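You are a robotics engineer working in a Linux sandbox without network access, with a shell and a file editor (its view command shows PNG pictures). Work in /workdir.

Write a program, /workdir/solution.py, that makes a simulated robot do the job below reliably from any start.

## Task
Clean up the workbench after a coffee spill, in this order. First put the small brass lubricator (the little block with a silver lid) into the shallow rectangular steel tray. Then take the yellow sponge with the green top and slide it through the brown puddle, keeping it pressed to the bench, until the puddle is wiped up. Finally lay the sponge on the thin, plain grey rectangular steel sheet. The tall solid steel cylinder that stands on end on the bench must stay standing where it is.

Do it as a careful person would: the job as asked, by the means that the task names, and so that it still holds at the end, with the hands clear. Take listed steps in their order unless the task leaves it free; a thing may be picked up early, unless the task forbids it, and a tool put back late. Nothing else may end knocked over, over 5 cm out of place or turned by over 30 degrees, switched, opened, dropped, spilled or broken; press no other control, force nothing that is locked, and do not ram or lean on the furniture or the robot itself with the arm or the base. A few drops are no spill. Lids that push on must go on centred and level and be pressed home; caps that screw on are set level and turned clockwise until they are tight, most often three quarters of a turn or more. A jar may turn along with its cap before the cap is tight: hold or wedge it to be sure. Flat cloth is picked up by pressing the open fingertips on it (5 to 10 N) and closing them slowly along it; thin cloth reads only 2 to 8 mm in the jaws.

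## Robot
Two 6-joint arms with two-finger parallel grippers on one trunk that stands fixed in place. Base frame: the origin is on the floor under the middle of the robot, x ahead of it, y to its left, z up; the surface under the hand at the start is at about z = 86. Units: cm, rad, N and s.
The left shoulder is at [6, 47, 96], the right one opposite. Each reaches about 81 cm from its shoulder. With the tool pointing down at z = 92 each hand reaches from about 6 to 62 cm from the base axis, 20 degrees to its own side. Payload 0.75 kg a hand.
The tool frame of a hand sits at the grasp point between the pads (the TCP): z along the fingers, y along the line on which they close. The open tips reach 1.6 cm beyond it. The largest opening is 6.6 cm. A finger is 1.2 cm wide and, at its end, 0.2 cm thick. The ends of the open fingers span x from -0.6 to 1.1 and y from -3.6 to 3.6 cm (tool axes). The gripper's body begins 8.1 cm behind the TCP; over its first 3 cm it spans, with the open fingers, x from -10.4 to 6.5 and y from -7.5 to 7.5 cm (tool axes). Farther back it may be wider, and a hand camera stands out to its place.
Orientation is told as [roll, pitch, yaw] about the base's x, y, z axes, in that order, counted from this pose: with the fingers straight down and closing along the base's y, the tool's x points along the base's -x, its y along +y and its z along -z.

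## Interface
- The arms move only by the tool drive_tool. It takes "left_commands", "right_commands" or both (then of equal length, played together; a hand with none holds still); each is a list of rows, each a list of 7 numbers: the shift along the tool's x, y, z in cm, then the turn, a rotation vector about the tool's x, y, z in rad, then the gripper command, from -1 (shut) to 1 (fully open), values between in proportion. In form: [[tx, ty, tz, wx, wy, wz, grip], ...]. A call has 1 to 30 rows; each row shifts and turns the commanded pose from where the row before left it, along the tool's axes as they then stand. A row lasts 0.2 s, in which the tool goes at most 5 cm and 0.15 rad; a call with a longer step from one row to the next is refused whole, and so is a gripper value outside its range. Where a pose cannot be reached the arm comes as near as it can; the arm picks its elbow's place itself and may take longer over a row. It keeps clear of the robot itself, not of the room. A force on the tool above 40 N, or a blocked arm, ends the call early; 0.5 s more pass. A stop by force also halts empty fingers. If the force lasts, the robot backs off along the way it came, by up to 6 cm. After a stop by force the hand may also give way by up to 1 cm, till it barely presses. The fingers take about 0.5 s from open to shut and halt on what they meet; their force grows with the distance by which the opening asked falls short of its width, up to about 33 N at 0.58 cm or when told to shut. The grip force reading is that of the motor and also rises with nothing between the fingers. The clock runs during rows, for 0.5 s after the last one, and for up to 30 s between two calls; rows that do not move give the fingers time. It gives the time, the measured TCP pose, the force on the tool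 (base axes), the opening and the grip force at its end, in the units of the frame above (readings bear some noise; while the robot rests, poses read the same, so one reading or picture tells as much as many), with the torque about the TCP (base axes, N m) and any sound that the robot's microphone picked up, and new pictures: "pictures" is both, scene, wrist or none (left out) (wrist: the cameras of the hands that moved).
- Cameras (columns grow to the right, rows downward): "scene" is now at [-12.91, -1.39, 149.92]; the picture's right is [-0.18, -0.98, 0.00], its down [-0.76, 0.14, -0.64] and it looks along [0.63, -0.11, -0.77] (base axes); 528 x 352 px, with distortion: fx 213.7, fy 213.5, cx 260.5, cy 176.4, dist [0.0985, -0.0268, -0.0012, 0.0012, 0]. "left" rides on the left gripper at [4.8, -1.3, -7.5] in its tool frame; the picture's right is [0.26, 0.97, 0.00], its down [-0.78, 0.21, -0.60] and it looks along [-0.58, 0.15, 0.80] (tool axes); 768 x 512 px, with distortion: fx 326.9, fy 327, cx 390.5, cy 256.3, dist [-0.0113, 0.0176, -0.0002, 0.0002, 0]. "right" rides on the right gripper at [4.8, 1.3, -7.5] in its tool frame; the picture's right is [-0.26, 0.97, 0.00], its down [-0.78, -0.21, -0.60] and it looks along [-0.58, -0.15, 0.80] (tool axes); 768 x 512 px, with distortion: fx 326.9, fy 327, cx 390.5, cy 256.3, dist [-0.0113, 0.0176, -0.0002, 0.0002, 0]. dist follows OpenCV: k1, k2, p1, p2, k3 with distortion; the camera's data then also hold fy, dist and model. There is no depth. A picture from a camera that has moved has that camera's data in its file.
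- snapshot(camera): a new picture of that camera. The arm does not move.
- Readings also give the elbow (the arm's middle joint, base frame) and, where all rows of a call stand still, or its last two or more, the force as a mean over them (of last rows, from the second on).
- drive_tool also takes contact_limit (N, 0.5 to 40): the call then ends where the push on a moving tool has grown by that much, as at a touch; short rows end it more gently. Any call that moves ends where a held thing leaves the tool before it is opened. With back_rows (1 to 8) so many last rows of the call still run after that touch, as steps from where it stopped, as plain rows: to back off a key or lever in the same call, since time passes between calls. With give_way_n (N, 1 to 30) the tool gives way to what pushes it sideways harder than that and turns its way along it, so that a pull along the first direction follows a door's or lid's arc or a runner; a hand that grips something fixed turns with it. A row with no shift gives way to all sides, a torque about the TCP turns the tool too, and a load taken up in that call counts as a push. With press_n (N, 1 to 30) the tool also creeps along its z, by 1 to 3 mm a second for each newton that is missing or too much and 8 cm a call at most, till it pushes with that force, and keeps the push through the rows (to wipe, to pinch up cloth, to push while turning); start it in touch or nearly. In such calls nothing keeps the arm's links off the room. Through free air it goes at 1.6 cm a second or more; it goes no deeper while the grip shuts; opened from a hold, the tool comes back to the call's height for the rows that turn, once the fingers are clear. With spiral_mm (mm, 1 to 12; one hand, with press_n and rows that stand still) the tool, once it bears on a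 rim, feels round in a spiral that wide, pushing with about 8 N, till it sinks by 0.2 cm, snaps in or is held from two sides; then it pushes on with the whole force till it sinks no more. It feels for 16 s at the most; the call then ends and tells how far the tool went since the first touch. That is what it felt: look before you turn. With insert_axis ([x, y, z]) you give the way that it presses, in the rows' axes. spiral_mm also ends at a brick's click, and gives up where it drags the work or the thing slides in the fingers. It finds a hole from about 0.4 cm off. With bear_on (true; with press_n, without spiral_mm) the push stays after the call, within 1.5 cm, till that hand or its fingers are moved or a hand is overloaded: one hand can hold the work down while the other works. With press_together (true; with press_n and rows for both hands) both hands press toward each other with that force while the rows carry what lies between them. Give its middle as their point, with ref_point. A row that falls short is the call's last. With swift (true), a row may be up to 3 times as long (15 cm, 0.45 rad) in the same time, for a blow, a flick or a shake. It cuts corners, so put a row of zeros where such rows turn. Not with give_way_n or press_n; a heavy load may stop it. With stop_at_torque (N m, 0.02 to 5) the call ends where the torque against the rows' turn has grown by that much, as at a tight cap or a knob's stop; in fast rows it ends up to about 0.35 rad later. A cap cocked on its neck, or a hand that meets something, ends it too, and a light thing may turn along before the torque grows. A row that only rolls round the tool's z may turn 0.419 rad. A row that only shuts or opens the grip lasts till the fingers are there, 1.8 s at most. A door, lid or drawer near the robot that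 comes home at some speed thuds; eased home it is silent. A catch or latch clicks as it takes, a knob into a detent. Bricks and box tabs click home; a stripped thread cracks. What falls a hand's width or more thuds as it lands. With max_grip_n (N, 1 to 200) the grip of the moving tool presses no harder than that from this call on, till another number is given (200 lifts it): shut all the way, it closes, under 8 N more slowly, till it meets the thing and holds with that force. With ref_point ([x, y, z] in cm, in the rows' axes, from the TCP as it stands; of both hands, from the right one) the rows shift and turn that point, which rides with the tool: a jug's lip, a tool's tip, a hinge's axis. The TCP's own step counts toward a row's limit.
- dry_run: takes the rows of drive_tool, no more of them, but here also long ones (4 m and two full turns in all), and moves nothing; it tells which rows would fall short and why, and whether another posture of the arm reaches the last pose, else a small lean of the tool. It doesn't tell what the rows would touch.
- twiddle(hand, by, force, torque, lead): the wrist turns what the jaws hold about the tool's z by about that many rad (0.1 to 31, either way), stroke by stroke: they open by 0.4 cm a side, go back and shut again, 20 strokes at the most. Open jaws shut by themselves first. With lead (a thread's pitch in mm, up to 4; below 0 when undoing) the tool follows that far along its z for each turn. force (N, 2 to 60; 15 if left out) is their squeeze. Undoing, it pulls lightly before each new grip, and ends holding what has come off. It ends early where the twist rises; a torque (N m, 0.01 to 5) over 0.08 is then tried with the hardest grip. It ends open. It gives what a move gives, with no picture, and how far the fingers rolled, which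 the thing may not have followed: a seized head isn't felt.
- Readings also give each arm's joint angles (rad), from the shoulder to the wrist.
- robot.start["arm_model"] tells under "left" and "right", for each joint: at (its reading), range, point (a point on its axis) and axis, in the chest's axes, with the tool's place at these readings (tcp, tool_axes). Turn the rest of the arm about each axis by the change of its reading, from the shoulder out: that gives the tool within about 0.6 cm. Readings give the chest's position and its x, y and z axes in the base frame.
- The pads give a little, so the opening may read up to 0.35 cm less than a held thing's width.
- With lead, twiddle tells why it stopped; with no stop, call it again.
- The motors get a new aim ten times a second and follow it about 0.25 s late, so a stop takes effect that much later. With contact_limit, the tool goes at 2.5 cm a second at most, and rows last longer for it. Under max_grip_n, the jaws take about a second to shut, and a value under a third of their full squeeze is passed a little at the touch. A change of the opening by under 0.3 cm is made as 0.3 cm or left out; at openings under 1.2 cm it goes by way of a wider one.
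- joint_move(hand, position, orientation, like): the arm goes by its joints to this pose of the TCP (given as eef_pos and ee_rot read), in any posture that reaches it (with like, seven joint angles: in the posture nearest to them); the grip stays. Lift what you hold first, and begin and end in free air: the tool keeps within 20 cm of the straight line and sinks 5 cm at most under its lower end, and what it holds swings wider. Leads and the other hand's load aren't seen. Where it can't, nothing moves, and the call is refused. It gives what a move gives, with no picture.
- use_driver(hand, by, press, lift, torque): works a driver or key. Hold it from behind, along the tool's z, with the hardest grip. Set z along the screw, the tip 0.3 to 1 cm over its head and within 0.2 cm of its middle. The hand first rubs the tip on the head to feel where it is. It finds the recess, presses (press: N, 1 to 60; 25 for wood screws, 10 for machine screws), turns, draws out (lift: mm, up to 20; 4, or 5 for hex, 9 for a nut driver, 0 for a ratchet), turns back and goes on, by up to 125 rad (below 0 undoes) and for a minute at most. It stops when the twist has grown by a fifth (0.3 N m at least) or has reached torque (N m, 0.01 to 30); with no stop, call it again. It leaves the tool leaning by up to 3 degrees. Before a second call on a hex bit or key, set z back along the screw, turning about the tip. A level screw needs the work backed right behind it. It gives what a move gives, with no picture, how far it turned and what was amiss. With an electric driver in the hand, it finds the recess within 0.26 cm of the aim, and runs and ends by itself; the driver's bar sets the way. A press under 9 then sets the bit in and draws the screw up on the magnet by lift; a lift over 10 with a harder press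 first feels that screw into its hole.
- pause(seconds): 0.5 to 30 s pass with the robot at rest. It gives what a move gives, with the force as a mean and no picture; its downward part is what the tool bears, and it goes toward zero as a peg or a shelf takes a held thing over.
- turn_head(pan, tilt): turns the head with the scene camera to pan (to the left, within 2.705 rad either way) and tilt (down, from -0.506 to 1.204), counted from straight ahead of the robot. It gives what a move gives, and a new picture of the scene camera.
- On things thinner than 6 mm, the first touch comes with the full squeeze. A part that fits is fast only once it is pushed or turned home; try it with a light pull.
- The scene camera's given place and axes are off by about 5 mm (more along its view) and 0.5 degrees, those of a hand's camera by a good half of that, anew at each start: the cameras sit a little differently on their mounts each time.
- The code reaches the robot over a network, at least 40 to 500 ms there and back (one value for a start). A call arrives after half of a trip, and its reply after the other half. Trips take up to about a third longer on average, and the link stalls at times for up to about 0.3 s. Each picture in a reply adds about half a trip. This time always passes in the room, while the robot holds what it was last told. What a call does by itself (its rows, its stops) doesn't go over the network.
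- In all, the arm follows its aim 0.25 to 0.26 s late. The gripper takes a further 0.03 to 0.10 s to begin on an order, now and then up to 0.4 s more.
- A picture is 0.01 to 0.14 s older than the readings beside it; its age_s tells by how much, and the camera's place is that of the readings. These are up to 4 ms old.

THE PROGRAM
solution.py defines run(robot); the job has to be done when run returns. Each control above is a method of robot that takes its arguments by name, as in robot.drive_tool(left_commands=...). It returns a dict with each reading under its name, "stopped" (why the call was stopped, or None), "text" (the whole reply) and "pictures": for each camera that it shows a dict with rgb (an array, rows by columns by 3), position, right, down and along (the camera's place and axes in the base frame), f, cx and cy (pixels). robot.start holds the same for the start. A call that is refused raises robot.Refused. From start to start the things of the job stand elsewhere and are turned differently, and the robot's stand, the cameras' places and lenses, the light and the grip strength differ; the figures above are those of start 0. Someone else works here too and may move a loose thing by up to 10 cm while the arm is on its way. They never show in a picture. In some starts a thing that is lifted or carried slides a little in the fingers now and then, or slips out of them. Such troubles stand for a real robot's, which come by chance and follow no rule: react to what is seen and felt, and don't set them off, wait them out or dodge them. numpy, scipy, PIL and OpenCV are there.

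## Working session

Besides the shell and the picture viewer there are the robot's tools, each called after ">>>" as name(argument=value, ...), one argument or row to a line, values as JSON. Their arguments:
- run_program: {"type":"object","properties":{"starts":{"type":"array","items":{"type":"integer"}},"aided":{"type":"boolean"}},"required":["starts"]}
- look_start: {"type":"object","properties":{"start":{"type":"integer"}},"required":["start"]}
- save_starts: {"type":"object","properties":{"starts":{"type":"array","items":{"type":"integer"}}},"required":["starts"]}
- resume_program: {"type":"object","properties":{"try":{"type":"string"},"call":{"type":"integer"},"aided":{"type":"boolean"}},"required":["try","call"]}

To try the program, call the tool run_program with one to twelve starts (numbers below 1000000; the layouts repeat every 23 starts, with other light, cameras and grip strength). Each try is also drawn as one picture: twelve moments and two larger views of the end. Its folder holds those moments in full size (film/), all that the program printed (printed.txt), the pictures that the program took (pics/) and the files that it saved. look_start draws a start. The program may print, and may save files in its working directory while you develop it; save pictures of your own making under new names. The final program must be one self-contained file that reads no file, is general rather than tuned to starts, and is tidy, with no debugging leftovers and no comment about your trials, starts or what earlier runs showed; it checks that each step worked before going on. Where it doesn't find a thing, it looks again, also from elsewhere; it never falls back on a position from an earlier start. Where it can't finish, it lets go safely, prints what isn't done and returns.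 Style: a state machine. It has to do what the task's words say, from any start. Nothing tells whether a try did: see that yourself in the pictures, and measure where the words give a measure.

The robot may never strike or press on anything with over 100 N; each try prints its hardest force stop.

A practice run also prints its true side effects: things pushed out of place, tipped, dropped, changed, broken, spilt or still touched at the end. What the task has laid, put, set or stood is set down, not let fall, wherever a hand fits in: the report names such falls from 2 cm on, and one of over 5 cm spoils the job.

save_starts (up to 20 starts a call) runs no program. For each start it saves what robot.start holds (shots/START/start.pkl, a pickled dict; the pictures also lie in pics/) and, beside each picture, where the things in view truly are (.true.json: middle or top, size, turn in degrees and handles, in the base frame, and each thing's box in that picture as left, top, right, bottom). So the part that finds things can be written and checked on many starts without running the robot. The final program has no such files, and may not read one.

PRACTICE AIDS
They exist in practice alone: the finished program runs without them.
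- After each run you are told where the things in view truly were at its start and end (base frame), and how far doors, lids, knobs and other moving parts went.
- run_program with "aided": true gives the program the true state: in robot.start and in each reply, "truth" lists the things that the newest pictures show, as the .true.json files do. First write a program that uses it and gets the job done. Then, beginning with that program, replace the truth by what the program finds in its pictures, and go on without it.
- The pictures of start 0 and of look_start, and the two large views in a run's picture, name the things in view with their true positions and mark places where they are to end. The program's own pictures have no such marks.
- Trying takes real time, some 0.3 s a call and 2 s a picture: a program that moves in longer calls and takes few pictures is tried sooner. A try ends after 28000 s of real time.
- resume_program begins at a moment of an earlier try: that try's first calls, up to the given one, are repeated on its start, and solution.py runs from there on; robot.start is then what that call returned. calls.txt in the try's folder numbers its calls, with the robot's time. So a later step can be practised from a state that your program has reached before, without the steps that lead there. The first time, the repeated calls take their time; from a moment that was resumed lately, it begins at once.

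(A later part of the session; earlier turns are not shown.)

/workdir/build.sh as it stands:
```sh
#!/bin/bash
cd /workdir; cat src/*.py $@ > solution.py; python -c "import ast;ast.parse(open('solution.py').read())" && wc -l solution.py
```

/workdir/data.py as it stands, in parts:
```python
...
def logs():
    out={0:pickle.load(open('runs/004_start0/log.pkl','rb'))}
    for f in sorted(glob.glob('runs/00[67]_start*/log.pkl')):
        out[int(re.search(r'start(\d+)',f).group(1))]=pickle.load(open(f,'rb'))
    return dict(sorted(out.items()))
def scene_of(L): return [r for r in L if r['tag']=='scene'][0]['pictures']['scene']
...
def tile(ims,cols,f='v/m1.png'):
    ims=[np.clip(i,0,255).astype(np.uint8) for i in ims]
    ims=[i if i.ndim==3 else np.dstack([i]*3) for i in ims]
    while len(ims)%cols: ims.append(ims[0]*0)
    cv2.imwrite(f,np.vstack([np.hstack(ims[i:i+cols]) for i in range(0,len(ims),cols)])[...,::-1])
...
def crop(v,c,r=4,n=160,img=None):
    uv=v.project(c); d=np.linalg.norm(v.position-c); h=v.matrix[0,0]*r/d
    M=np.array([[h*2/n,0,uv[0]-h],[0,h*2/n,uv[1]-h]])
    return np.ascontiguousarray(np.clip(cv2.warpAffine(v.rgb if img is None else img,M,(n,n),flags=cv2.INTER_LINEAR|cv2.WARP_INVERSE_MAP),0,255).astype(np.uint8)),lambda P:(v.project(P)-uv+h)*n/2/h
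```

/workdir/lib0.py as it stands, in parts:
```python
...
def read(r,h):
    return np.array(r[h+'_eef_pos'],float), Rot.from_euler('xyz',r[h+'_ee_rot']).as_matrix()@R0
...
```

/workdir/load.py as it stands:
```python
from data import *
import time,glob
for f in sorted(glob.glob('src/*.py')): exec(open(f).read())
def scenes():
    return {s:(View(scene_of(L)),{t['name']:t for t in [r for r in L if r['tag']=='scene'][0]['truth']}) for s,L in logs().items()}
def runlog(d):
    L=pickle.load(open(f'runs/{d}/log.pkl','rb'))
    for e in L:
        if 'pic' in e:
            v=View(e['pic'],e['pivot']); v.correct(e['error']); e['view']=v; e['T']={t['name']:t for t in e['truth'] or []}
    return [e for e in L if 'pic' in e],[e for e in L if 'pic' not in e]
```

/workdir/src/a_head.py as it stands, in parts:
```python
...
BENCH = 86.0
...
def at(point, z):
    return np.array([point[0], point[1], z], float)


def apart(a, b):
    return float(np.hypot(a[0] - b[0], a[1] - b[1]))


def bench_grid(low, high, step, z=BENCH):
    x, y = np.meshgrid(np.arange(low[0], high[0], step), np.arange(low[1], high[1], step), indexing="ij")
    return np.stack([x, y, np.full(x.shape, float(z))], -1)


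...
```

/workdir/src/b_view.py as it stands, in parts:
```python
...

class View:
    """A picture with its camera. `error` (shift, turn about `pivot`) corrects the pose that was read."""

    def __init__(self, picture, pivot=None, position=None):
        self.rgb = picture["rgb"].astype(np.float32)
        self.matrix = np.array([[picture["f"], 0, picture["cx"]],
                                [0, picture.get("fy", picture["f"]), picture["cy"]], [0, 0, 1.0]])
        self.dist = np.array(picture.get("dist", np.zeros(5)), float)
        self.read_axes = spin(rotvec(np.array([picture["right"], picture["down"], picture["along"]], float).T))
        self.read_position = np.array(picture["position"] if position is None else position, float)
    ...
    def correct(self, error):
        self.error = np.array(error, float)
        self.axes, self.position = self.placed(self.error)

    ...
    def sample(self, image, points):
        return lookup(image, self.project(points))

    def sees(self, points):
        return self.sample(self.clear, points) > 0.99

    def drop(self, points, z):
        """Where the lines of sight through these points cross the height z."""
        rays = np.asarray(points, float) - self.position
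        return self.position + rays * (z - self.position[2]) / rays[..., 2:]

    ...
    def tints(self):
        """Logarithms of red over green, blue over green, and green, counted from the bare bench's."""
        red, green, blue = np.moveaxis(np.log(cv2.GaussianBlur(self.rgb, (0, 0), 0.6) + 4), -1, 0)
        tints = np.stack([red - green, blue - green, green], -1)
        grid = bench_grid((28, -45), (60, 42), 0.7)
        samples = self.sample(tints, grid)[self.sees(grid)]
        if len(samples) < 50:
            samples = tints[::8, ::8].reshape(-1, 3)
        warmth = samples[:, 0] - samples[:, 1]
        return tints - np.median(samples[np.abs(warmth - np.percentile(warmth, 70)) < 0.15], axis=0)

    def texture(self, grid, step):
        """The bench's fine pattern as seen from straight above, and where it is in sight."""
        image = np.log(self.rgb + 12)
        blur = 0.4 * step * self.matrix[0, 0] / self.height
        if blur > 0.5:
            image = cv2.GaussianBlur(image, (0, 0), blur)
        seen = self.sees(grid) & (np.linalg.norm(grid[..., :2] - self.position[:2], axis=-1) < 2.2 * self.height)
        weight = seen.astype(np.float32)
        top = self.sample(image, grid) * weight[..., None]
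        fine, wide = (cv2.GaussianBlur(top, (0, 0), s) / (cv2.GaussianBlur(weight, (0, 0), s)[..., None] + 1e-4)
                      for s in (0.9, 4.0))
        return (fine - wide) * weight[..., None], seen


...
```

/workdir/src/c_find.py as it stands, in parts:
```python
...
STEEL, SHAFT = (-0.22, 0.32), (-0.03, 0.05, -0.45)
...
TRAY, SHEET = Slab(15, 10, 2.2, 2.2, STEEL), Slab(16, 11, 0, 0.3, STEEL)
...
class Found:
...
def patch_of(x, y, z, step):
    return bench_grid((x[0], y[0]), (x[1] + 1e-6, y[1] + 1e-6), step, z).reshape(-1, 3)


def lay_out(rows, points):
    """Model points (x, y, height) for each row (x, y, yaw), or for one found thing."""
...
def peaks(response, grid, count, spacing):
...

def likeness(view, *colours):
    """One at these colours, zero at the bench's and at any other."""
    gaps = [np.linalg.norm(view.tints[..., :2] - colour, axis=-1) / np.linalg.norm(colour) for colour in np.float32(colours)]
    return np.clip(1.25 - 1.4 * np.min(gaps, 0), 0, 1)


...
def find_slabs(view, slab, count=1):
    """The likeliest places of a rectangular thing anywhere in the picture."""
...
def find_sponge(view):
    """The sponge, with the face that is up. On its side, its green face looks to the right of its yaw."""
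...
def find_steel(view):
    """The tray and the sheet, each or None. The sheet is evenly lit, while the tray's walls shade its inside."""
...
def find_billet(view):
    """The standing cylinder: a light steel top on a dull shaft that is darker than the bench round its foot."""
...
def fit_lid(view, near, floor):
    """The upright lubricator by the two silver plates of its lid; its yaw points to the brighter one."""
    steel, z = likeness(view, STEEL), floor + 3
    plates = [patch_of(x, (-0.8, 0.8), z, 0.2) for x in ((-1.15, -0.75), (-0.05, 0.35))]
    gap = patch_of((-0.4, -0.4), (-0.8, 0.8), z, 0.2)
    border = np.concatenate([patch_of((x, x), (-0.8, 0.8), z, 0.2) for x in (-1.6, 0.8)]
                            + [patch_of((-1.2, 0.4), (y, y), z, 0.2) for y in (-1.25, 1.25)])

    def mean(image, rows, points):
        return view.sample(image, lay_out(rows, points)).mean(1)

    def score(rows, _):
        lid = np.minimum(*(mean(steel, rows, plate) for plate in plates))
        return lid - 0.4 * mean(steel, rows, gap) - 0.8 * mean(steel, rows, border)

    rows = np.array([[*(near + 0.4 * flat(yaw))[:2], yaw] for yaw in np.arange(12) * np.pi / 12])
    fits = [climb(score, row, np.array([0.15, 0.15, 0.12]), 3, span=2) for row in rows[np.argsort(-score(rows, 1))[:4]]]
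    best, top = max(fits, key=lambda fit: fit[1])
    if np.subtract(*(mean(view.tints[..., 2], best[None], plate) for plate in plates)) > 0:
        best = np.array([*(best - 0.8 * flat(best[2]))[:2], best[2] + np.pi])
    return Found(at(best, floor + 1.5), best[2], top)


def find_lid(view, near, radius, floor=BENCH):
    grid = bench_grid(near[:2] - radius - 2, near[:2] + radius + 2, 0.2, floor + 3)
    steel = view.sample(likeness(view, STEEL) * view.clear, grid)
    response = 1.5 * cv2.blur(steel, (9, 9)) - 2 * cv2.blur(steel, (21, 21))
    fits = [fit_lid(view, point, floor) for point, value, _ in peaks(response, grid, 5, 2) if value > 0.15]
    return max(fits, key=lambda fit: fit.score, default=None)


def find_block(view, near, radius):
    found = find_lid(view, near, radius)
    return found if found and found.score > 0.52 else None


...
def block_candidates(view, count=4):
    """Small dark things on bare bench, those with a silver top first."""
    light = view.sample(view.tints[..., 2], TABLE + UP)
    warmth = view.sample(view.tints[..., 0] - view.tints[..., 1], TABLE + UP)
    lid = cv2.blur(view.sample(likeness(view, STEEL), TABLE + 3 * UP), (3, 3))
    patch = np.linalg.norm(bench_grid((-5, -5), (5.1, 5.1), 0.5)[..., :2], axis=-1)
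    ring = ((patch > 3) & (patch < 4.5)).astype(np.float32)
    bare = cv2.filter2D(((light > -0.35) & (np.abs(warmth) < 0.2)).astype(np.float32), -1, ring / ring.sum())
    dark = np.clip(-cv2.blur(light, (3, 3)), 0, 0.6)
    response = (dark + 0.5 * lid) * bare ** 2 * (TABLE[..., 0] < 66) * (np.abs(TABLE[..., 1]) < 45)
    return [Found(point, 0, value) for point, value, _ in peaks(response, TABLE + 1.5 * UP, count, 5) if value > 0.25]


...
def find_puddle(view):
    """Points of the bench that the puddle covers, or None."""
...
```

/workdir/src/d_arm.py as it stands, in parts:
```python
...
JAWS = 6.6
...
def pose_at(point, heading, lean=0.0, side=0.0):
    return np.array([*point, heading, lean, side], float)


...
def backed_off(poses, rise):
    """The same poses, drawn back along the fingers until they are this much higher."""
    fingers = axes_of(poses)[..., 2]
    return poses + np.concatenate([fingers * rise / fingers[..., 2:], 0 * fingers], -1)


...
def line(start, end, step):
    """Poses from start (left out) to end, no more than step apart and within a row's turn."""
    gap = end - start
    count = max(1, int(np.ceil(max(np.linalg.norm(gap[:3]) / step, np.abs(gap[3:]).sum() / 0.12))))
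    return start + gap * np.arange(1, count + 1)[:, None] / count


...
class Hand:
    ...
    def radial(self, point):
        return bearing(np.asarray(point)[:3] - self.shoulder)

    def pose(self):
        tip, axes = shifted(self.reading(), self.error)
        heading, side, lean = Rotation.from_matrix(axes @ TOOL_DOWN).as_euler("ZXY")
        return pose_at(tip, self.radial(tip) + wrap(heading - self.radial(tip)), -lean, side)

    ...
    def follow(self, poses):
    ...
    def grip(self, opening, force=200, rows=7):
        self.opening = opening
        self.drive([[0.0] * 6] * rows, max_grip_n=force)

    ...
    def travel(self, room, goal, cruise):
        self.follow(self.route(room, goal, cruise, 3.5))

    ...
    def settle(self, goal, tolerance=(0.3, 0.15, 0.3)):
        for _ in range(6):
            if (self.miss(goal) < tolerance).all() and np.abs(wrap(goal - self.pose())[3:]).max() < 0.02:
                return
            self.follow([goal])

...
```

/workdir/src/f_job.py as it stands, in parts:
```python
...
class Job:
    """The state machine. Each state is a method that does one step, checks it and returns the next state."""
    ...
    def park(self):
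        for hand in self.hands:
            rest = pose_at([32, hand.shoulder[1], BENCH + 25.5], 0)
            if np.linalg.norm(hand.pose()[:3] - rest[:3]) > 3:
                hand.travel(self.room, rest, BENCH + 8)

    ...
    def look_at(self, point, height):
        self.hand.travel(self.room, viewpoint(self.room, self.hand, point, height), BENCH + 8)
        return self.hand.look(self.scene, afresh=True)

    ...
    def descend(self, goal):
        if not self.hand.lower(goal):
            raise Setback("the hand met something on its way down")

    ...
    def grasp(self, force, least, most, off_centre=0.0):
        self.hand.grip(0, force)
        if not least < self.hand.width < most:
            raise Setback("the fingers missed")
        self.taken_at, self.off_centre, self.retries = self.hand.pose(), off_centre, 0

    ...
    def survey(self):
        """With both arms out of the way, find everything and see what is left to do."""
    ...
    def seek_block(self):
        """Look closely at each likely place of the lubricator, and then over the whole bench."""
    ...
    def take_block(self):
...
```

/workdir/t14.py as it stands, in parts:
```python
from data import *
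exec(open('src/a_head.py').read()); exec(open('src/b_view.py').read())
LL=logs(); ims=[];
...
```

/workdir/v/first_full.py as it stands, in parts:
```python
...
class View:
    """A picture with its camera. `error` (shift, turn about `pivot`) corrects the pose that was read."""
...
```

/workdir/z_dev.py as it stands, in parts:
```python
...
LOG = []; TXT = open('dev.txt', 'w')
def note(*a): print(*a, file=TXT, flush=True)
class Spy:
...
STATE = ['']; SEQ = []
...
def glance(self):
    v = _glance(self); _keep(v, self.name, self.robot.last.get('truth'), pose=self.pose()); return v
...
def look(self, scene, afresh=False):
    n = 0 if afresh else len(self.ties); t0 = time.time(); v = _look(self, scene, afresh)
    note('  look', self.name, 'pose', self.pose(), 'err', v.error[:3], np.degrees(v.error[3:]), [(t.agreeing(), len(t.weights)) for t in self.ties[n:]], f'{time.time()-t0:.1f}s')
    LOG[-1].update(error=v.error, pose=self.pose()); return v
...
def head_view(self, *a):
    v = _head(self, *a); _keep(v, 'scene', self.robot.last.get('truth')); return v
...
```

>>> run_program(
  starts=[49,4],
  aided=true,
)

```text
start 49: the program ran to its end; ended at 42 s after 21 calls; force stops 0; side effects: sponge was laid on the spill, not wiped over it; picture: runs/029_start49/film.png
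truly, at the start (base frame, cm): brass lubricator middle [35.3, -12.0, 87.5], turned -34.0 degrees; steel parts tray middle [59.5, -31.8, 87.1], turned 53.0 degrees; sponge middle [29.0, 8.6, 87.6]; steel tender panel middle [51.3, 13.1, 86.1], turned 4.0 degrees; steel billet middle [46.4, -49.7, 93.0], turned 176.0 degrees; 15 mm spanner middle [52.0, -9.5, 86.4], turned -88.0 degrees; new change gear middle [65.0, -15.0, 86.6], turned -90.0 degrees; sanding block middle [55.5, 24.5, 87.5], turned -2.0 degrees; mesh rig crank middle [61.0, -49.1, 90.0], turned to 0.0 degrees (shut 0.0, open 360.0); top tool chest drawer middle [41.6, -34.0, 66.5], slid to 0.0 (shut 0.0, open 37.5); oily eccentric middle [68.0, 7.0, 86.8], turned -40.0 degrees; thin slide block middle [71.0, -40.0, 86.5], turned -86.0 degrees
truly, at the end (base frame, cm): brass lubricator middle [35.3, -12.0, 87.5], turned -34.0 degrees; steel parts tray middle [59.5, -31.8, 87.1], turned 53.0 degrees; sponge middle [29.0, 8.6, 87.6]; steel tender panel middle [51.3, 13.1, 86.1], turned 4.0 degrees; steel billet middle [46.4, -49.7, 93.0], turned 176.0 degrees; mesh rig crank middle [61.0, -49.1, 90.0], turned to 0.0 degrees (shut 0.0, open 360.0); thin slide block middle [71.0, -40.0, 86.5], turned -86.0 degrees; thick slide block middle [71.0, -46.2, 86.7], turned -95.0 degrees; 15 mm spanner middle [52.0, -9.5, 86.4], turned -88.0 degrees; hammer middle [51.5, 61.0, 87.6], turned -88.0 degrees; new change gear middle [65.0, -15.0, 86.6], turned -90.0 degrees; test pump lever middle [81.5, -40.3, 105.2], turned to -0.0 degrees (shut 0.0, open 40.0); pump ram middle [81.5, -32.0, 97.3], slid to 0.0 (shut 0.0, open 3.2); top tool chest drawer middle [41.6, -34.0, 66.5], slid to 0.0 (shut 0.0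, open 37.5); bronze bush middle [63.0, 42.0, 88.2], slid to 0.0 (shut 0.0, open 1.3); gear with a started bush middle [63.0, 42.0, 87.0], turned -90.0 degrees
truly, parts that move: mesh rig crank turns from 0 (shut) to 360 (open) degrees: 0 at the start, 0 to 0 on the way, 0 at the end; top tool chest drawer slides from 0 (shut) to 375 (open) mm: 0 at the start, 0 to 0 on the way, 0 at the end; spoke's cross strip turns from 0 (shut) to 360 (open) degrees: 0 at the start, 0 to 0 on the way, 0 at the end; bronze bush slides from 0 (shut) to 13 (open) mm: 0 at the start, 0 to 0 on the way, 0 at the end; test pump lever turns from 0 (shut) to 40 (open) degrees: -0 at the start, -0 to -0 on the way, -0 at the end; pump ram slides from 0 (shut) to 32 (open) mm: 0 at the start, 0 to 0 on the way, 0 at the end; gauge lifting knob slides from 0 (shut) to 24 (open) mm: -0 at the start, -0 to -0 on the way, -0 at the end; let-off valve turns from 0 (shut) to 90 (open) degrees: 0 at the start, 0 to 0 on the way, 0 at the end
the place is out of safe reach
CRASH

start 4: the program ran to its end; ended at 35 s after 20 calls; force stops 0; side effects: sponge was laid on the spill, not wiped over it; picture: runs/029_start4/film.png
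truly, at the start (base frame, cm): brass lubricator middle [38.1, -3.5, 87.5], turned 2.0 degrees; steel parts tray middle [51.6, -21.2, 87.1], turned -82.0 degrees; sponge middle [44.1, 32.9, 87.6]; steel tender panel middle [55.0, 19.0, 86.1], turned -90.0 degrees; steel billet middle [33.4, -39.1, 93.0], turned 112.0 degrees; 15 mm spanner middle [52.0, 0.5, 86.4], turned -88.0 degrees; sanding block middle [55.5, 34.5, 87.5], turned -2.0 degrees; oily eccentric middle [68.0, 17.0, 86.8], turned -40.0 degrees; new change gear middle [65.0, -5.0, 86.6], turned -90.0 degrees; sooty clack valve middle [68.4, 26.2, 87.8], turned -60.0 degrees; bronze bush middle [63.0, 43.0, 88.2], slid to 0.0 (shut 0.0, open 1.3); gear with a started bush middle [63.0, 43.0, 87.0], turned -90.0 degrees
truly, at the end (base frame, cm): brass lubricator middle [38.4, -3.9, 87.5], turned 0.0 degrees; steel parts tray middle [51.6, -21.2, 87.1], turned -82.0 degrees; sponge middle [44.1, 32.9, 87.6]; steel tender panel middle [55.0, 19.0, 86.1], turned -90.0 degrees; steel billet middle [33.4, -39.1, 93.0], turned 112.0 degrees; 15 mm spanner middle [52.0, 0.5, 86.4], turned -88.0 degrees; new change gear middle [65.0, -5.0, 86.6], turned -90.0 degrees; top tool chest drawer middle [41.6, -24.0, 66.5], slid to 0.0 (shut 0.0, open 37.5); hammer middle [51.5, 71.0, 87.6], turned -88.0 degrees; oily eccentric middle [68.0, 17.0, 86.8], turned -40.0 degrees; sanding block middle [55.5, 34.5, 87.5], turned -2.0 degrees; bronze bush middle [63.0, 43.0, 88.2], slid to 0.0 (shut 0.0, open 1.3); bronze bush middle [63.0, 52.0, 88.2], slid to 0.0 (shut 0.0, open 1.3); gear with a started bush middle [63.0, 43.0, 87.0], turned -90.0 degrees; gear with a started bush middle [63.0, 52.0, 87.0], turned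 -90.0 degrees; second tool chest drawer middle [41.6, -24.0, 54.9], slid to 0.0 (shut 0.0, open 37.5)
truly, parts that move: bronze bush slides from 0 (shut) to 13 (open) mm: 0 at the start, 0 to 0 on the way, 0 at the end; spoke's cross strip turns from 0 (shut) to 360 (open) degrees: 0 at the start, 0 to 0 on the way, 0 at the end; mesh rig crank turns from 0 (shut) to 360 (open) degrees: 0 at the start, 0 to 0 on the way, 0 at the end; top tool chest drawer slides from 0 (shut) to 375 (open) mm: 0 at the start, 0 to 0 on the way, 0 at the end; second tool chest drawer slides from 0 (shut) to 375 (open) mm: 0 at the start, 0 to 0 on the way, 0 at the end
CRASH
```

```bash
cd /workdir && tail -8 runs/029_start49/dev.txt; tail -12 runs/029_start4/dev.txt; cat runs/029_*/exp.txt
```

```text
                  ~~~~~~~~~~~~~~^^
  File "solution.py", line 1350, in g
    note(f'== {name} #{self.robot.n} t={self.robot.t:.0f}'); STATE[0] = name; SEQ.append(name); return f(self)
                                                                                                       ~^^^^^^
  File "solution.py", line 1191, in seek_block
    raise Setback("the lubricator is nowhere to be seen")
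<run_path>.Setback: the lubricator is nowhere to be seen

    self.follow(path[first:first + stretch])
    ~~~~~~~~~~~^^^^^^^^^^^^^^^^^^^^^^^^^^^^^
  File "solution.py", line 750, in follow
    self.drive(steps)
    ~~~~~~~~~~^^^^^^^
  File "solution.py", line 1360, in drive
    try: return _drive(self, aims, *a, **k)
                ~~~~~~^^^^^^^^^^^^^^^^^^^^^
  File "solution.py", line 735, in drive
    raise Setback(f"the {self.name} arm stopped: {trouble}")
<run_path>.Setback: the right arm stopped: stopped in row 1 (right hand): the held thing left the tool; the commanded pose is now the measured one
```

```bash
cd /workdir && cat > t39.py <<'E'
exec(open('load.py').read())
import sys
# collect hand views in which the lubricator stands on the bench
out=[]
for d in sorted(glob.glob('runs/0[12]*_start*/log.pkl')):
    name=d.split('/')[1]
    if int(name[:3]) not in (13,26,27,28,29): continue
    try: L=pickle.load(open(d,'rb'))
    except Exception as ex: continue
    for e in L:
        if 'pic' in e and e['kind']=='right' and e['state'] in('seek_block','take_block'):
            t=[t for t in e['truth'] or [] if t['name']=='brass lubricator']
            out.append((name,e['state'],e['pic'],e['pivot'],e['error'],t[0] if t else None))
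pickle.dump(out,open('lidviews.pkl','wb')); print(len(out))
clip={}
for name,st,pic,piv,err,t in out:
    v=View(pic,piv); m=v.clear>0.5
    clip.setdefault(name.split('start')[1],[]).append(((v.rgb[...,0]>251)&m).sum()/m.sum())
print({k:round(max(v),2) for k,v in clip.items()})
E
python t39.py
python - <<'E'
import pickle,glob,numpy as np
r={}
for f in sorted(glob.glob('/workdir/shots/*/start.pkl')):
    s=pickle.load(open(f,'rb')); r[f.split('/')[-2]]=[round(float((s['pictures'][c]['rgb'][:250,:,0]>251).mean()),2) for c in('left','right','scene')]
print(r)
E
```

```text
119
{'19': np.float64(0.0), '48': np.float64(0.36), '49': np.float64(0.76), '51': np.float64(0.0), '52': np.float64(0.04), '53': np.float64(0.05), '54': np.float64(0.25), '55': np.float64(0.24), '56': np.float64(0.23), '58': np.float64(0.25), '59': np.float64(0.11), '61': np.float64(0.29), '14': np.float64(0.22), '4': np.float64(0.26)}
{'0': [0.0, 0.1, 0.01], '1': [0.24, 0.0, 0.05], '10': [0.0, 0.0, 0.05], '11': [0.0, 0.02, 0.0], '12': [0.03, 0.13, 0.0], '13': [0.0, 0.02, 0.0], '14': [0.24, 0.36, 0.0], '15': [0.0, 0.26, 0.01], '16': [0.0, 0.41, 0.0], '17': [0.13, 0.01, 0.0], '18': [0.0, 0.0, 0.03], '19': [0.15, 0.0, 0.26], '2': [0.0, 0.03, 0.0], '20': [0.09, 0.0, 0.0], '21': [0.32, 0.0, 0.0], '22': [0.03, 0.29, 0.05], '23': [0.01, 0.0, 0.0], '24': [0.25, 0.0, 0.0], '25': [0.0, 0.3, 0.1], '26': [0.0, 0.19, 0.0], '27': [0.0, 0.0, 0.0], '28': [0.0, 0.0, 0.06], '29': [0.0, 0.0, 0.03], '3': [0.13, 0.0, 0.0], '30': [0.46, 0.0, 0.0], '31': [0.04, 0.19, 0.0], '32': [0.18, 0.43, 0.0], '33': [0.0, 0.16, 0.0], '34': [0.0, 0.0, 0.0], '35': [0.37, 0.0, 0.0], '36': [0.0, 0.14, 0.0], '37': [0.0, 0.0, 0.0], '38': [0.0, 0.0, 0.0], '39': [0.13, 0.0, 0.0], '4': [0.0, 0.0, 0.04], '5': [0.13, 0.1, 0.0], '6': [0.0, 0.0, 0.19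], '7': [0.38, 0.16, 0.0], '8': [0.0, 0.39, 0.03], '9': [0.27, 0.07, 0.0]}
```

```bash
cd /workdir && python - <<'E'
import re
p='src/b_view.py'; s=open(p).read()
old=s[s.index('        grid = bench_grid((28, -45), (60, 42), 0.7)'):s.index('    def texture(')]
new='''        grid = bench_grid((28, -45), (60, 42), 0.7)
        both = np.dstack([tints, self.rgb[..., 0]])
        samples = self.sample(both, grid)[self.sees(grid)]
        if len(samples) < 50:
            samples = both[::8, ::8].reshape(-1, 4)
        unclipped = samples[samples[:, 3] <= max(250, np.percentile(samples[:, 3], 15))]
        tints -= [*typical(unclipped)[:2], typical(samples)[2]]
        tints[(self.rgb[..., 0] > 250) & (self.rgb[..., 2] < 240) & (tints[..., 1] > -0.1), :2] = 0
        return tints

'''
s=s.replace(old,new)
s=s.replace('''class View:
''','''def typical(samples):
    """The bench's own colour among samples that also show stains and things."""
    warmth = samples[:, 0] - samples[:, 1]
    return np.median(samples[np.abs(warmth - np.percentile(warmth, 70, method="nearest")) < 0.15], axis=0)


class View:
''')
s=s.replace('''        """Logarithms of red over green, blue over green, and green, counted from the bare bench's."""''','''        """Logarithms of red over green, blue over green, and green, counted from the bare bench's.

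        Where the bench is overexposed, it is given its own colour back."""''')
open(p,'w').write(s)
p='src/c_find.py'; s=open(p).read()
old=s[s.index('    response = 1.5 * cv2.blur(steel, (9, 9))'):s.index('    return max(fits, key=lambda fit: fit.score, default=None)\n\n\ndef find_block')]
new='''    response = cv2.blur(steel, (9, 9)) - 2.5 * cv2.filter2D(steel, -1, ring_filter(1.8, 2.6, 0.2))
    fits = [fit_lid(view, point, floor) for point, value, _ in peaks(response, grid, 5, 2) if value > 0.05]
'''
s=s.replace(old,new)
s=s.replace('''    patch = np.linalg.norm(bench_grid((-5, -5), (5.1, 5.1), 0.5)[..., :2], axis=-1)
    ring = ((patch > 3) & (patch < 4.5)).astype(np.float32)
    bare = cv2.filter2D(((light > -0.35) & (np.abs(warmth) < 0.2)).astype(np.float32), -1, ring / ring.sum())
''','''    bare = cv2.filter2D(((light > -0.35) & (np.abs(warmth) < 0.2)).astype(np.float32), -1, ring_filter(3, 4.5, 0.5))
''')
s=s.replace('''def likeness(view''','''def ring_filter(inner, outer, step):
    cells = np.arange(-np.ceil(outer / step), np.ceil(outer / step) + 1) * step
    radius = np.hypot(cells, cells[:, None])
    ring = (radius > inner) & (radius < outer)
    return ring / ring.sum()


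def likeness(view''')
open(p,'w').write(s)
E
cat > t40.py <<'E'
exec(open('load.py').read())
from multiprocessing import Pool
D=pickle.load(open('lidviews.pkl','rb'))
def one(a):
    (name,st,pic,piv,err,t),gain=a
    pic=dict(pic,rgb=np.clip(pic['rgb']*gain,0,255)); v=View(pic,piv); v.correct(err)
    near=v.drop(v.position+v.axes[:,2],89) if t is None else np.array(t['centre'])
    f=find_lid(v,near,14)
    vis=t is not None and bool(v.sees(at(t['centre'],89)[None])[0])
    return name,st,gain,vis,(apart(f.centre,t['centre']) if f and t else 99),(f.score if f else 0)
with Pool(8) as P: R=P.map(one,[(d,g) for d in D for g in (1,1.15,.6)])
for g in (1,1.15,.6):
    r=[x for x in R if x[2]==g]
    good=[x for x in r if x[4]<2]; print(g,len(r),len(good),'true min',np.sort([x[5] for x in good])[:5],'false max',np.sort([x[5] for x in r if x[4]>=2])[-4:])
    print('  missed',[(x[0],x[1],x[3]) for x in r if x[4]>=2 and x[3]])
E
nproc; time python t40.py
```

```text
2
1 119 94 true min [0.31 0.35 0.38 0.6  0.66] false max [0.34 0.35 0.47 0.48]
  missed []
1.15 119 93 true min [0.33 0.33 0.33 0.38 0.39] false max [0.31 0.32 0.33 0.34]
  missed [('013_start53', 'take_block', True)]
0.6 119 93 true min [0.34 0.35 0.37 0.37 0.42] false max [0.25 0.33 0.33 0.35]
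  missed []
real	0m26.795s
user	0m50.820s
sys	0m1.991s
```

```bash
cd /workdir && cat >> t40.py <<'E'
ims=[]
for (d,g),x in zip([(d,g) for d in D for g in (1,1.15,.6)],R):
    if g==1 and ((x[4]<2 and x[5]<.75) or (x[4]>=2 and x[5]>.34)):
        name,st,pic,piv,err,t=d; v=View(pic,piv); v.correct(err)
        near=v.drop(v.position+v.axes[:,2],89) if t is None else np.array(t['centre'])
        f=find_lid(v,near,14); a,_=crop(v,f.centre,4,200); b,_=crop(v,f.centre,4,200,likeness(v,STEEL)*255*v.clear); cv2.putText(a,f'{name} {x[5]:.2f} {x[4]:.0f}',(2,12),0,.4,(255,0,0),1); ims+=[a,b]
tile(ims,6)
for g in (1.15,.6): print(g,[(x[0],round(x[5],2)) for x in R if x[2]==g and x[4]<2 and x[5]<.6])
E
python t40.py | tail -2
```

```text
1.15 [('013_start52', 0.38), ('013_start59', 0.58), ('013_start61', 0.33), ('013_start61', 0.39), ('027_start61', 0.39), ('027_start61', 0.33), ('028_start14', 0.58), ('028_start4', 0.33), ('028_start59', 0.52)]
0.6 [('013_start49', 0.37), ('013_start49', 0.58), ('013_start49', 0.45), ('013_start49', 0.42), ('013_start52', 0.35), ('027_start61', 0.34), ('028_start14', 0.58), ('028_start49', 0.59), ('029_start49', 0.37)]
```

View /workdir/v/m1.png

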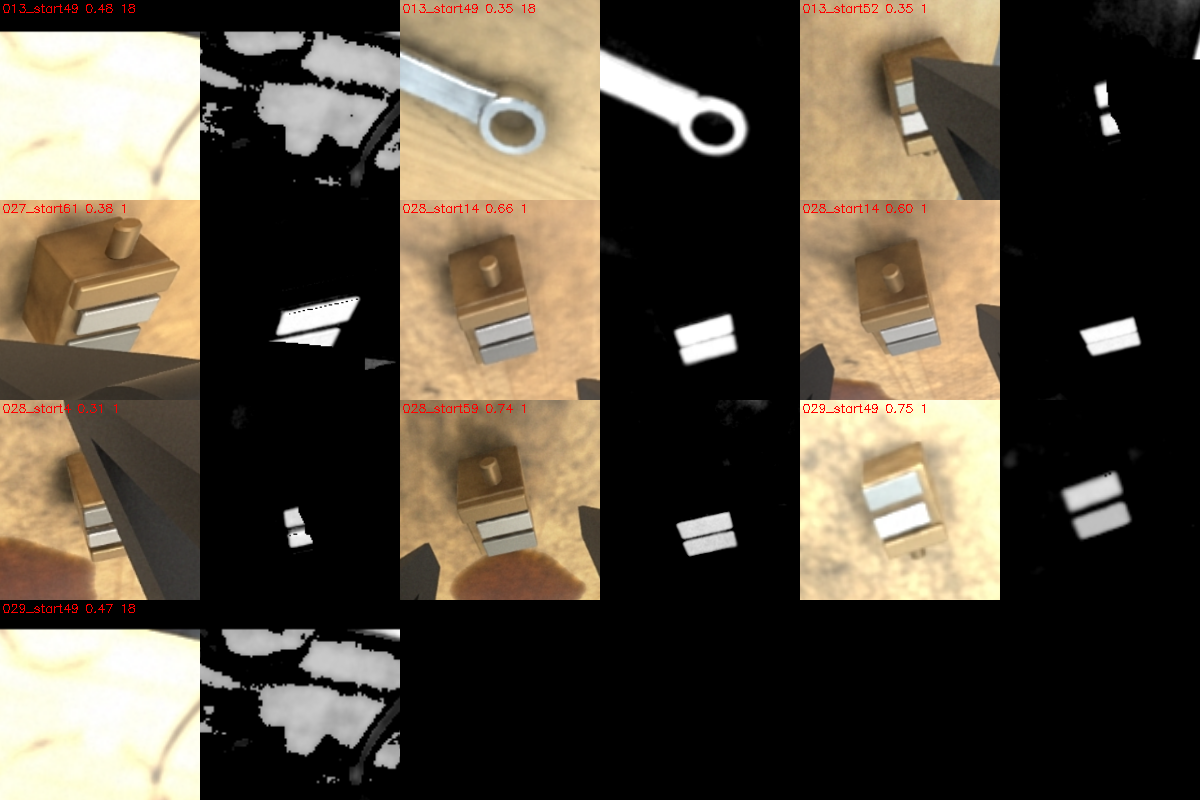

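```bash
cd /workdir; for s in 027_start61 028_start14 028_start59; do echo == $s; cat runs/$s/printed.txt; grep -E 'stopped|find_block|^== (take_b|put_b|let)' runs/$s/dev.txt | cut -c1-220; done
```

```text
== 027_start61
put_block: the right arm stopped: stopped in row 2 (right hand): the held thing left the tool; the commanded pose is now the measured one
put_block: the right arm stopped: stopped in row 1 (right hand): the held thing left the tool; the commanded pose is now the measured one
sur see_b tak_b put_b let_g sur see_b tak_b tak_b put_b let_g sur see_b tak_b put_b sur rev see_s app_s aim_a tak_s wip che_w lay_s sur rev let_g
   find_block (array([ 31.97, -23.88,  87.5 ]), 284, 0.96)
== take_block #5 t=11
   find_block (array([ 32.19, -23.94,  87.5 ]), 284, 0.92)
   find_block (array([ 32.  , -24.07,  87.5 ]), 284, 0.88)
== put_block #15 t=24
  #20 t=29.4 r n=4 p=[ 37.93 -22.41  92.83] F=[3.3, 2.1, 0.2] w=0.0 gf=23.0 ([36.5, -22.0, 87.5], None) stopped in row 2 (right hand): the held thing left the tool; the commanded pose is now the measured one 
== let_go #20 t=29
   find_block (array([ 36.55, -21.73,  87.5 ]), 231, 0.94)
== take_block #26 t=41
   find_block (array([ 36.61, -21.88,  87.5 ]), 232, 0.95)
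   find_block (array([ 30.9 , -16.55,  87.5 ]), 231, 0.64)
== take_block #30 t=46
   find_block (array([ 30.82, -16.4 ,  87.5 ]), 230, 0.96)
   find_block (array([ 30.78, -16.41,  87.5 ]), 230, 0.91)
== put_block #40 t=61
  #43 t=63.6 r n=2 p=[ 30.39 -17.05  91.45] F=[-1.0, -0.4, -1.5] w=0.0 gf=24.5 ([29.7, -16.7, 87.5], None) stopped in row 1 (right hand): the held thing left the tool; the commanded pose is now the measured one 
== let_go #43 t=64
   find_block (array([ 29.86, -16.38,  87.5 ]), 223, 0.96)
== take_block #50 t=76
   find_block (array([ 29.82, -16.44,  87.5 ]), 222, 0.94)
   find_block (array([ 29.78, -16.46,  87.5 ]), 223, 0.91)
== put_block #60 t=88
== let_go #186 t=232
== 028_start14
sur see_b tak_b put_b sur rev see_s app_s aim_a tak_s aim_a tak_s wip che_w lay_s sur rev let_g
   find_block (array([36.25,  0.95, 87.5 ]), 273, 0.89)
== take_block #5 t=13
   find_block (array([36.2 ,  0.83, 87.5 ]), 272, 0.66)
   find_block (array([36.15,  0.79, 87.5 ]), 272, 0.59)
== put_block #20 t=34
== let_go #155 t=203
== 028_start59
sur see_b tak_b put_b sur rev see_s app_s aim_a tak_s wip che_w lay_s sur rev let_g
   find_block (array([41.28, -3.21, 87.5 ]), 292, 0.97)
== take_block #5 t=12
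   find_block (array([41.43, -3.27, 87.5 ]), 292, 0.83)
   find_block (array([41.54, -3.31, 87.5 ]), 292, 0.74)
== put_block #17 t=28
== let_go #136 t=162
```

```bash
cd /workdir && python - <<'E'
p='src/b_view.py'; s=open(p).read()
s=s.replace("tints[(self.rgb[..., 0] > 250) & (self.rgb[..., 2] < 240) & (tints[..., 1] > -0.1), :2] = 0","tints[(self.rgb[..., 0] > 250) & (-0.1 < tints[..., 1]) & (tints[..., 1] < 0.18), :2] = 0")
open(p,'w').write(s)
p='src/c_find.py'; s=open(p).read()
s=s.replace("""    steel, z = likeness(view, STEEL), floor + 3
""","""    steel, z = likeness(view, STEEL), floor + 3
    pale = np.maximum(steel, np.clip((view.rgb[..., 2] - 205) / 25, 0, 1))
""")
s=s.replace("0.8 * mean(steel, rows, border)","0.8 * mean(pale, rows, border)")
open(p,'w').write(s)
E
python t40.py
```

```text
1 119 94 true min [0.32 0.35 0.35 0.6  0.66] false max [0.27 0.34 0.34 0.35]
  missed []
1.15 119 93 true min [0.33 0.35 0.38 0.58 0.64] false max [0.24 0.3  0.32 0.33]
  missed [('013_start53', 'take_block', True)]
0.6 119 93 true min [0.34 0.35 0.37 0.37 0.42] false max [0.25 0.33 0.33 0.35]
  missed []
1.15 [('013_start52', 0.38), ('027_start61', 0.35), ('028_start14', 0.58), ('028_start4', 0.33)]
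0.6 [('013_start49', 0.37), ('013_start49', 0.58), ('013_start49', 0.45), ('013_start49', 0.42), ('013_start52', 0.35), ('027_start61', 0.34), ('028_start14', 0.58), ('028_start49', 0.59), ('029_start49', 0.37)]
```

```bash
cd /workdir && sed -i 's/found.score > 0.52 else None/found.score > 0.47 else None/' src/c_find.py && cat > reg_scene.py <<'E'
exec(open('load.py').read())
from multiprocessing import Pool
import os
if not os.path.exists('sceneviews.pkl'):
    S=[(f'L{s}',scene_of(L),[r for r in L if r['tag']=='scene'][0]['truth']) for s,L in logs().items()]
    for d in sorted(glob.glob('runs/0[123]*_start*/log.pkl')):
        name=d.split('/')[1]
        if int(name[:3]) in (11,13) :
            e=[e for e in pickle.load(open(d,'rb')) if e['kind']=='scene'][0]; S.append((name,e['pic'],e['truth']))
    pickle.dump(S,open('sceneviews.pkl','wb'))
S=pickle.load(open('sceneviews.pkl','rb'))
def one(a):
    (name,pic,truth),gain=a; T={t['name']:t for t in truth}
    v=View(dict(pic,rgb=np.clip(pic['rgb']*gain,0,255))); tray,sheet=find_steel(v); b=find_billet(v); sp=find_sponge(v); pu=find_puddle(v); c=block_candidates(v,3)
    def err(f,n): return (99,0) if f is None else (apart(f.centre,T[n]['centre']) if n in T else 0,f.score)
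    rank=[i for i,k in enumerate(c) if apart(k.centre,T['brass lubricator']['centre'])<3]
    return [*err(tray,'steel parts tray'),*err(sheet,'steel tender panel'),*err(b,'steel billet'),*err(sp,'sponge'),0 if pu is None else len(pu)*.16,rank[0] if rank else 9, (v.rgb[100:,:,0]>251).mean()]
for g in (1.0,1.2):
    with Pool(2) as P: R=np.array(P.map(one,[(s,g) for s in S]))
    print('gain',g,'n',len(R),'\nmax',R.max(0),'\nmin',R.min(0))
    for s,r in zip(S,R):
        if r[[0,2,4,6]].max()>3 or r[8]<15 or r[9]>0: print(s[0],r)
E
time python reg_scene.py
```

```text
gain 1.0 n 41 
max [43.61  0.89 99.    0.95  2.32  0.76  1.7   0.79 66.24  0.    0.13] 
min [ 0.06  0.55  0.19  0.    0.    0.49  0.16  0.68 56.96  0.    0.  ]
011_start19 [43.61  0.73 99.    0.    0.25  0.64  0.23  0.75 63.52  0.    0.11]
gain 1.2 n 41 
max [43.6   0.9  99.    0.95  2.2   0.76  1.7   0.79 66.4   0.    0.33] 
min [ 0.08  0.6   0.19  0.    0.    0.49  0.16  0.68 57.28  0.    0.  ]
011_start19 [43.6   0.82 99.    0.    0.25  0.56  0.35  0.71 64.16  0.    0.3 ]
real	0m50.650s
user	1m20.737s
sys	0m8.347s
```

```bash
cd /workdir && cat > t41.py <<'E'
exec(open('load.py').read())
S=pickle.load(open('sceneviews.pkl','rb'))
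inside = patch_of((-6.9, 6.9), (-4.6, 4.6), BENCH + 0.6, 0.4)
for name,pic,truth in S:
    T={t['name']:t for t in truth}; v=View(pic); o=[]
    for f in find_slabs(v,SHEET,3):
        k='T' if apart(f.centre,T['steel parts tray']['centre'])<4 else 'S' if apart(f.centre,T['steel tender panel']['centre'])<4 else '?'
        l=v.sample(v.tints[...,2],lay_out(f,inside)); o.append(f'{k} {l.std():.3f} {f.score:.2f}')
    print(name,sorted(o),end=' | ')
    if name=='011_start19': tile([cv2.resize(v.rgb,None,fx=2,fy=2)],1)
E
python t41.py
```

```text
L0 ['? 0.240 0.37', 'S 0.021 0.89', 'T 0.118 0.81'] | L1 ['? 0.267 0.35', 'S 0.023 0.95', 'T 0.182 0.88'] | L2 ['? 0.472 0.58', 'S 0.022 0.89', 'T 0.111 0.81'] | L3 ['? 0.336 0.69', 'S 0.027 0.93', 'T 0.115 0.85'] | L4 ['? 0.498 0.37', 'S 0.024 0.84', 'T 0.162 0.88'] | L5 ['? 0.236 0.41', 'S 0.023 0.94', 'T 0.172 0.85'] | L6 ['? 0.357 0.43', 'S 0.023 0.88', 'T 0.168 0.88'] | L7 ['? 0.542 0.38', 'S 0.024 0.92', 'T 0.181 0.85'] | L8 ['? 0.535 0.39', 'S 0.021 0.84', 'T 0.138 0.87'] | L9 ['? 0.338 0.26', 'S 0.023 0.89', 'T 0.163 0.77'] | L10 ['? 0.259 0.36', 'S 0.029 0.81', 'T 0.200 0.86'] | L11 ['? 0.506 0.46', 'S 0.024 0.93', 'T 0.135 0.71'] | L12 ['? 0.318 0.30', 'S 0.023 0.90', 'T 0.107 0.78'] | L13 ['? 0.224 0.37', 'S 0.022 0.84', 'T 0.241 0.80'] | L14 ['? 0.464 0.35', 'S 0.024 0.93', 'T 0.128 0.81'] | L15 ['? 0.243 0.50', 'S 0.020 0.84', 'T 0.137 0.76'] | L16 ['? 0.467 0.35', 'S 0.021 0.84', 'T 0.127 0.78'] | L17 ['? 0.496 0.36', 'S 0.021 0.92', 'T 0.212 0.86'] | L18 ['? 0.196 0.41', 'S 0.026 0.91', 'T 0.184 0.82'] | L19 ['? 0.270 0.35', 'S 0.028 0.94', 'T 0.149 0.85'] | L20 ['? 0.253 0.35', 'S 0.022 0.87', 'T 0.187 0.89'] | L21 ['? 0.539 0.38', 'S 0.023 0.84', 'T 0.117 0.80'] | L22 ['? 0.238 0.37', 'S 0.024 0.92', 'T 0.161 0.86']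 | 011_start1 ['? 0.252 0.34', 'S 0.022 0.94', 'T 0.183 0.87'] | 011_start11 ['? 0.506 0.47', 'S 0.027 0.93', 'T 0.131 0.70'] | 011_start14 ['? 0.468 0.35', 'S 0.025 0.93', 'T 0.128 0.79'] | 011_start16 ['? 0.486 0.34', 'S 0.023 0.86', 'T 0.126 0.79'] | 011_start19 ['? 0.260 0.35', 'S 0.338 0.87', 'T 0.141 0.85'] | 011_start4 ['? 0.507 0.36', 'S 0.024 0.84', 'T 0.159 0.87'] | 013_start19 ['? 0.276 0.34', 'S 0.027 0.94', 'T 0.158 0.85'] | 013_start48 ['? 0.593 0.42', 'S 0.020 0.87', 'T 0.110 0.83'] | 013_start49 ['? 0.270 0.33', 'S 0.025 0.93', 'T 0.116 0.84'] | 013_start51 ['? 0.477 0.23', 'S 0.023 0.94', 'T 0.167 0.79'] | 013_start52 ['? 0.180 0.48', 'S 0.021 0.86', 'T 0.139 0.84'] | 013_start53 ['? 0.179 0.83', '? 0.236 0.37', 'S 0.021 0.91'] | 013_start54 ['? 0.283 0.42', 'S 0.026 0.85', 'T 0.144 0.82'] | 013_start55 ['? 0.251 0.36', 'S 0.025 0.90', 'T 0.147 0.82'] | 013_start56 ['? 0.292 0.42', 'S 0.028 0.82', 'T 0.203 0.81'] | 013_start58 ['? 0.396 0.32', 'S 0.026 0.91', 'T 0.121 0.76'] | 013_start59 ['? 0.206 0.35', 'S 0.021 0.83', 'T 0.193 0.78'] | 013_start61 ['? 0.239 0.52', 'S 0.024 0.87', 'T 0.171 0.79'] | 
```

View /workdir/v/m1.png

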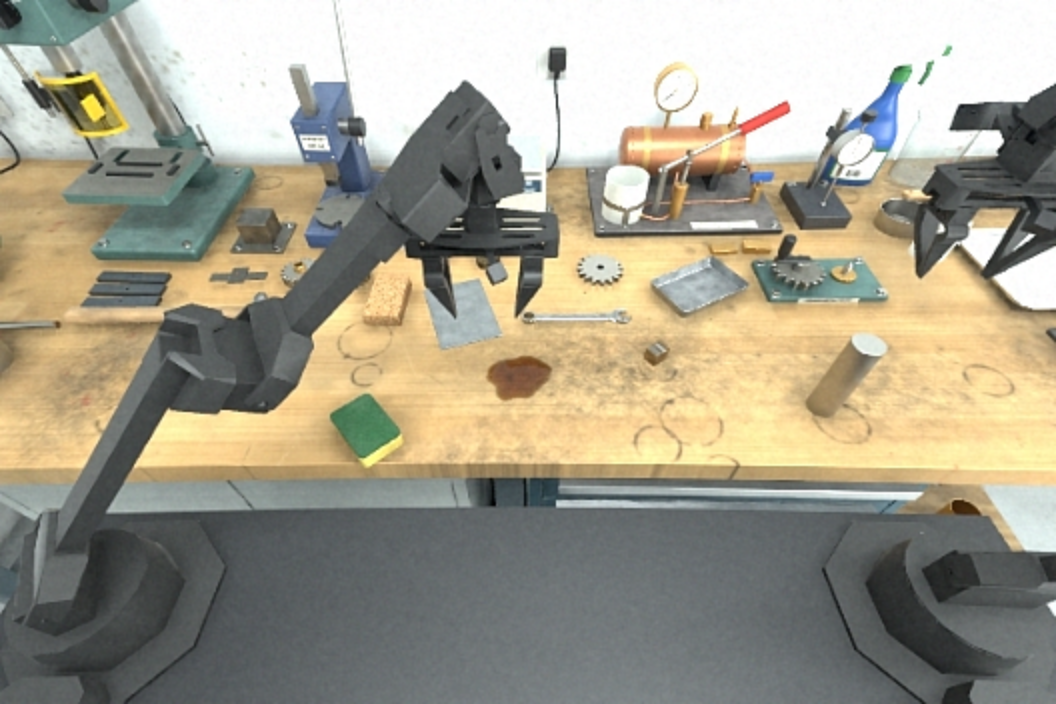

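```bash
cd /workdir
cat > e_tum.py <<'E'

def run(robot):
    spy = Spy(robot); job = Job(spy); out = open('exp.txt', 'w'); rng = np.random.default_rng(int(robot.start['left_eef_pos'][0] * 100))
    def p(*a): print(*a, end=' ', file=out, flush=True)
    def truth(): return [t for t in spy.last['truth'] if t['name'] == 'brass lubricator'][0]
    try:
        job.survey(); job.seek_block()
        while job.take_block().__name__ != 'put_block': pass
        h = job.hand; home = job.taken_at.copy()
        for trial in range(5):
            STATE[0] = f'drop{trial}'
            try:
                q = home.copy(); q[2] = BENCH + 5.0; q[4] = 0.15 + 0.75 * (trial % 2 == 0); q[5] = 0.8 * (trial % 2)
                h.rise(BENCH + 5); h.follow(line(h.pose(), q, 2)); h.settle(q)
            except Setback as e: p('slip')
            h.grip(JAWS); job.taken_at = None
            h.follow(line(h.pose(), home + [0, 0, 9, 0, 0, 0], 2))
            job.park(); STATE[0] = f'scene{trial}'; job.scene = job.head_view(*job.HEAD_POSES[0]); t = truth(); c = np.array(t['centre']); p('\n', t)
            STATE[0] = f'see{trial}'; job.look_at(c, 17)
            goal = pose_at(at(c, BENCH + 1.0), h.radial(c) + rng.uniform(-.5, .5), 0.15)
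            for rise in (8, 3.2):
                h.travel(job.room, backed_off(goal, rise), BENCH + 4.5); h.settle(backed_off(goal, rise)); h.look(job.scene)
            try:
                job.descend(goal); job.grasp(200, 1.5, 4.5); p('heading', round(np.degrees(goal[3])), 'width', h.width)
                h.rise(BENCH + 5); STATE[0] = f'held{trial}'; h.glance(); p('held', h.width, truth()['centre'])
            except Setback as e: p(str(e)[:60])
    except Exception: print('CRASH'); note(traceback.format_exc())
    finally: pickle.dump(LOG, open('log.pkl', 'wb'))
E
./build.sh z_dev.py e_tum.py
```

```text
1439 solution.py
```

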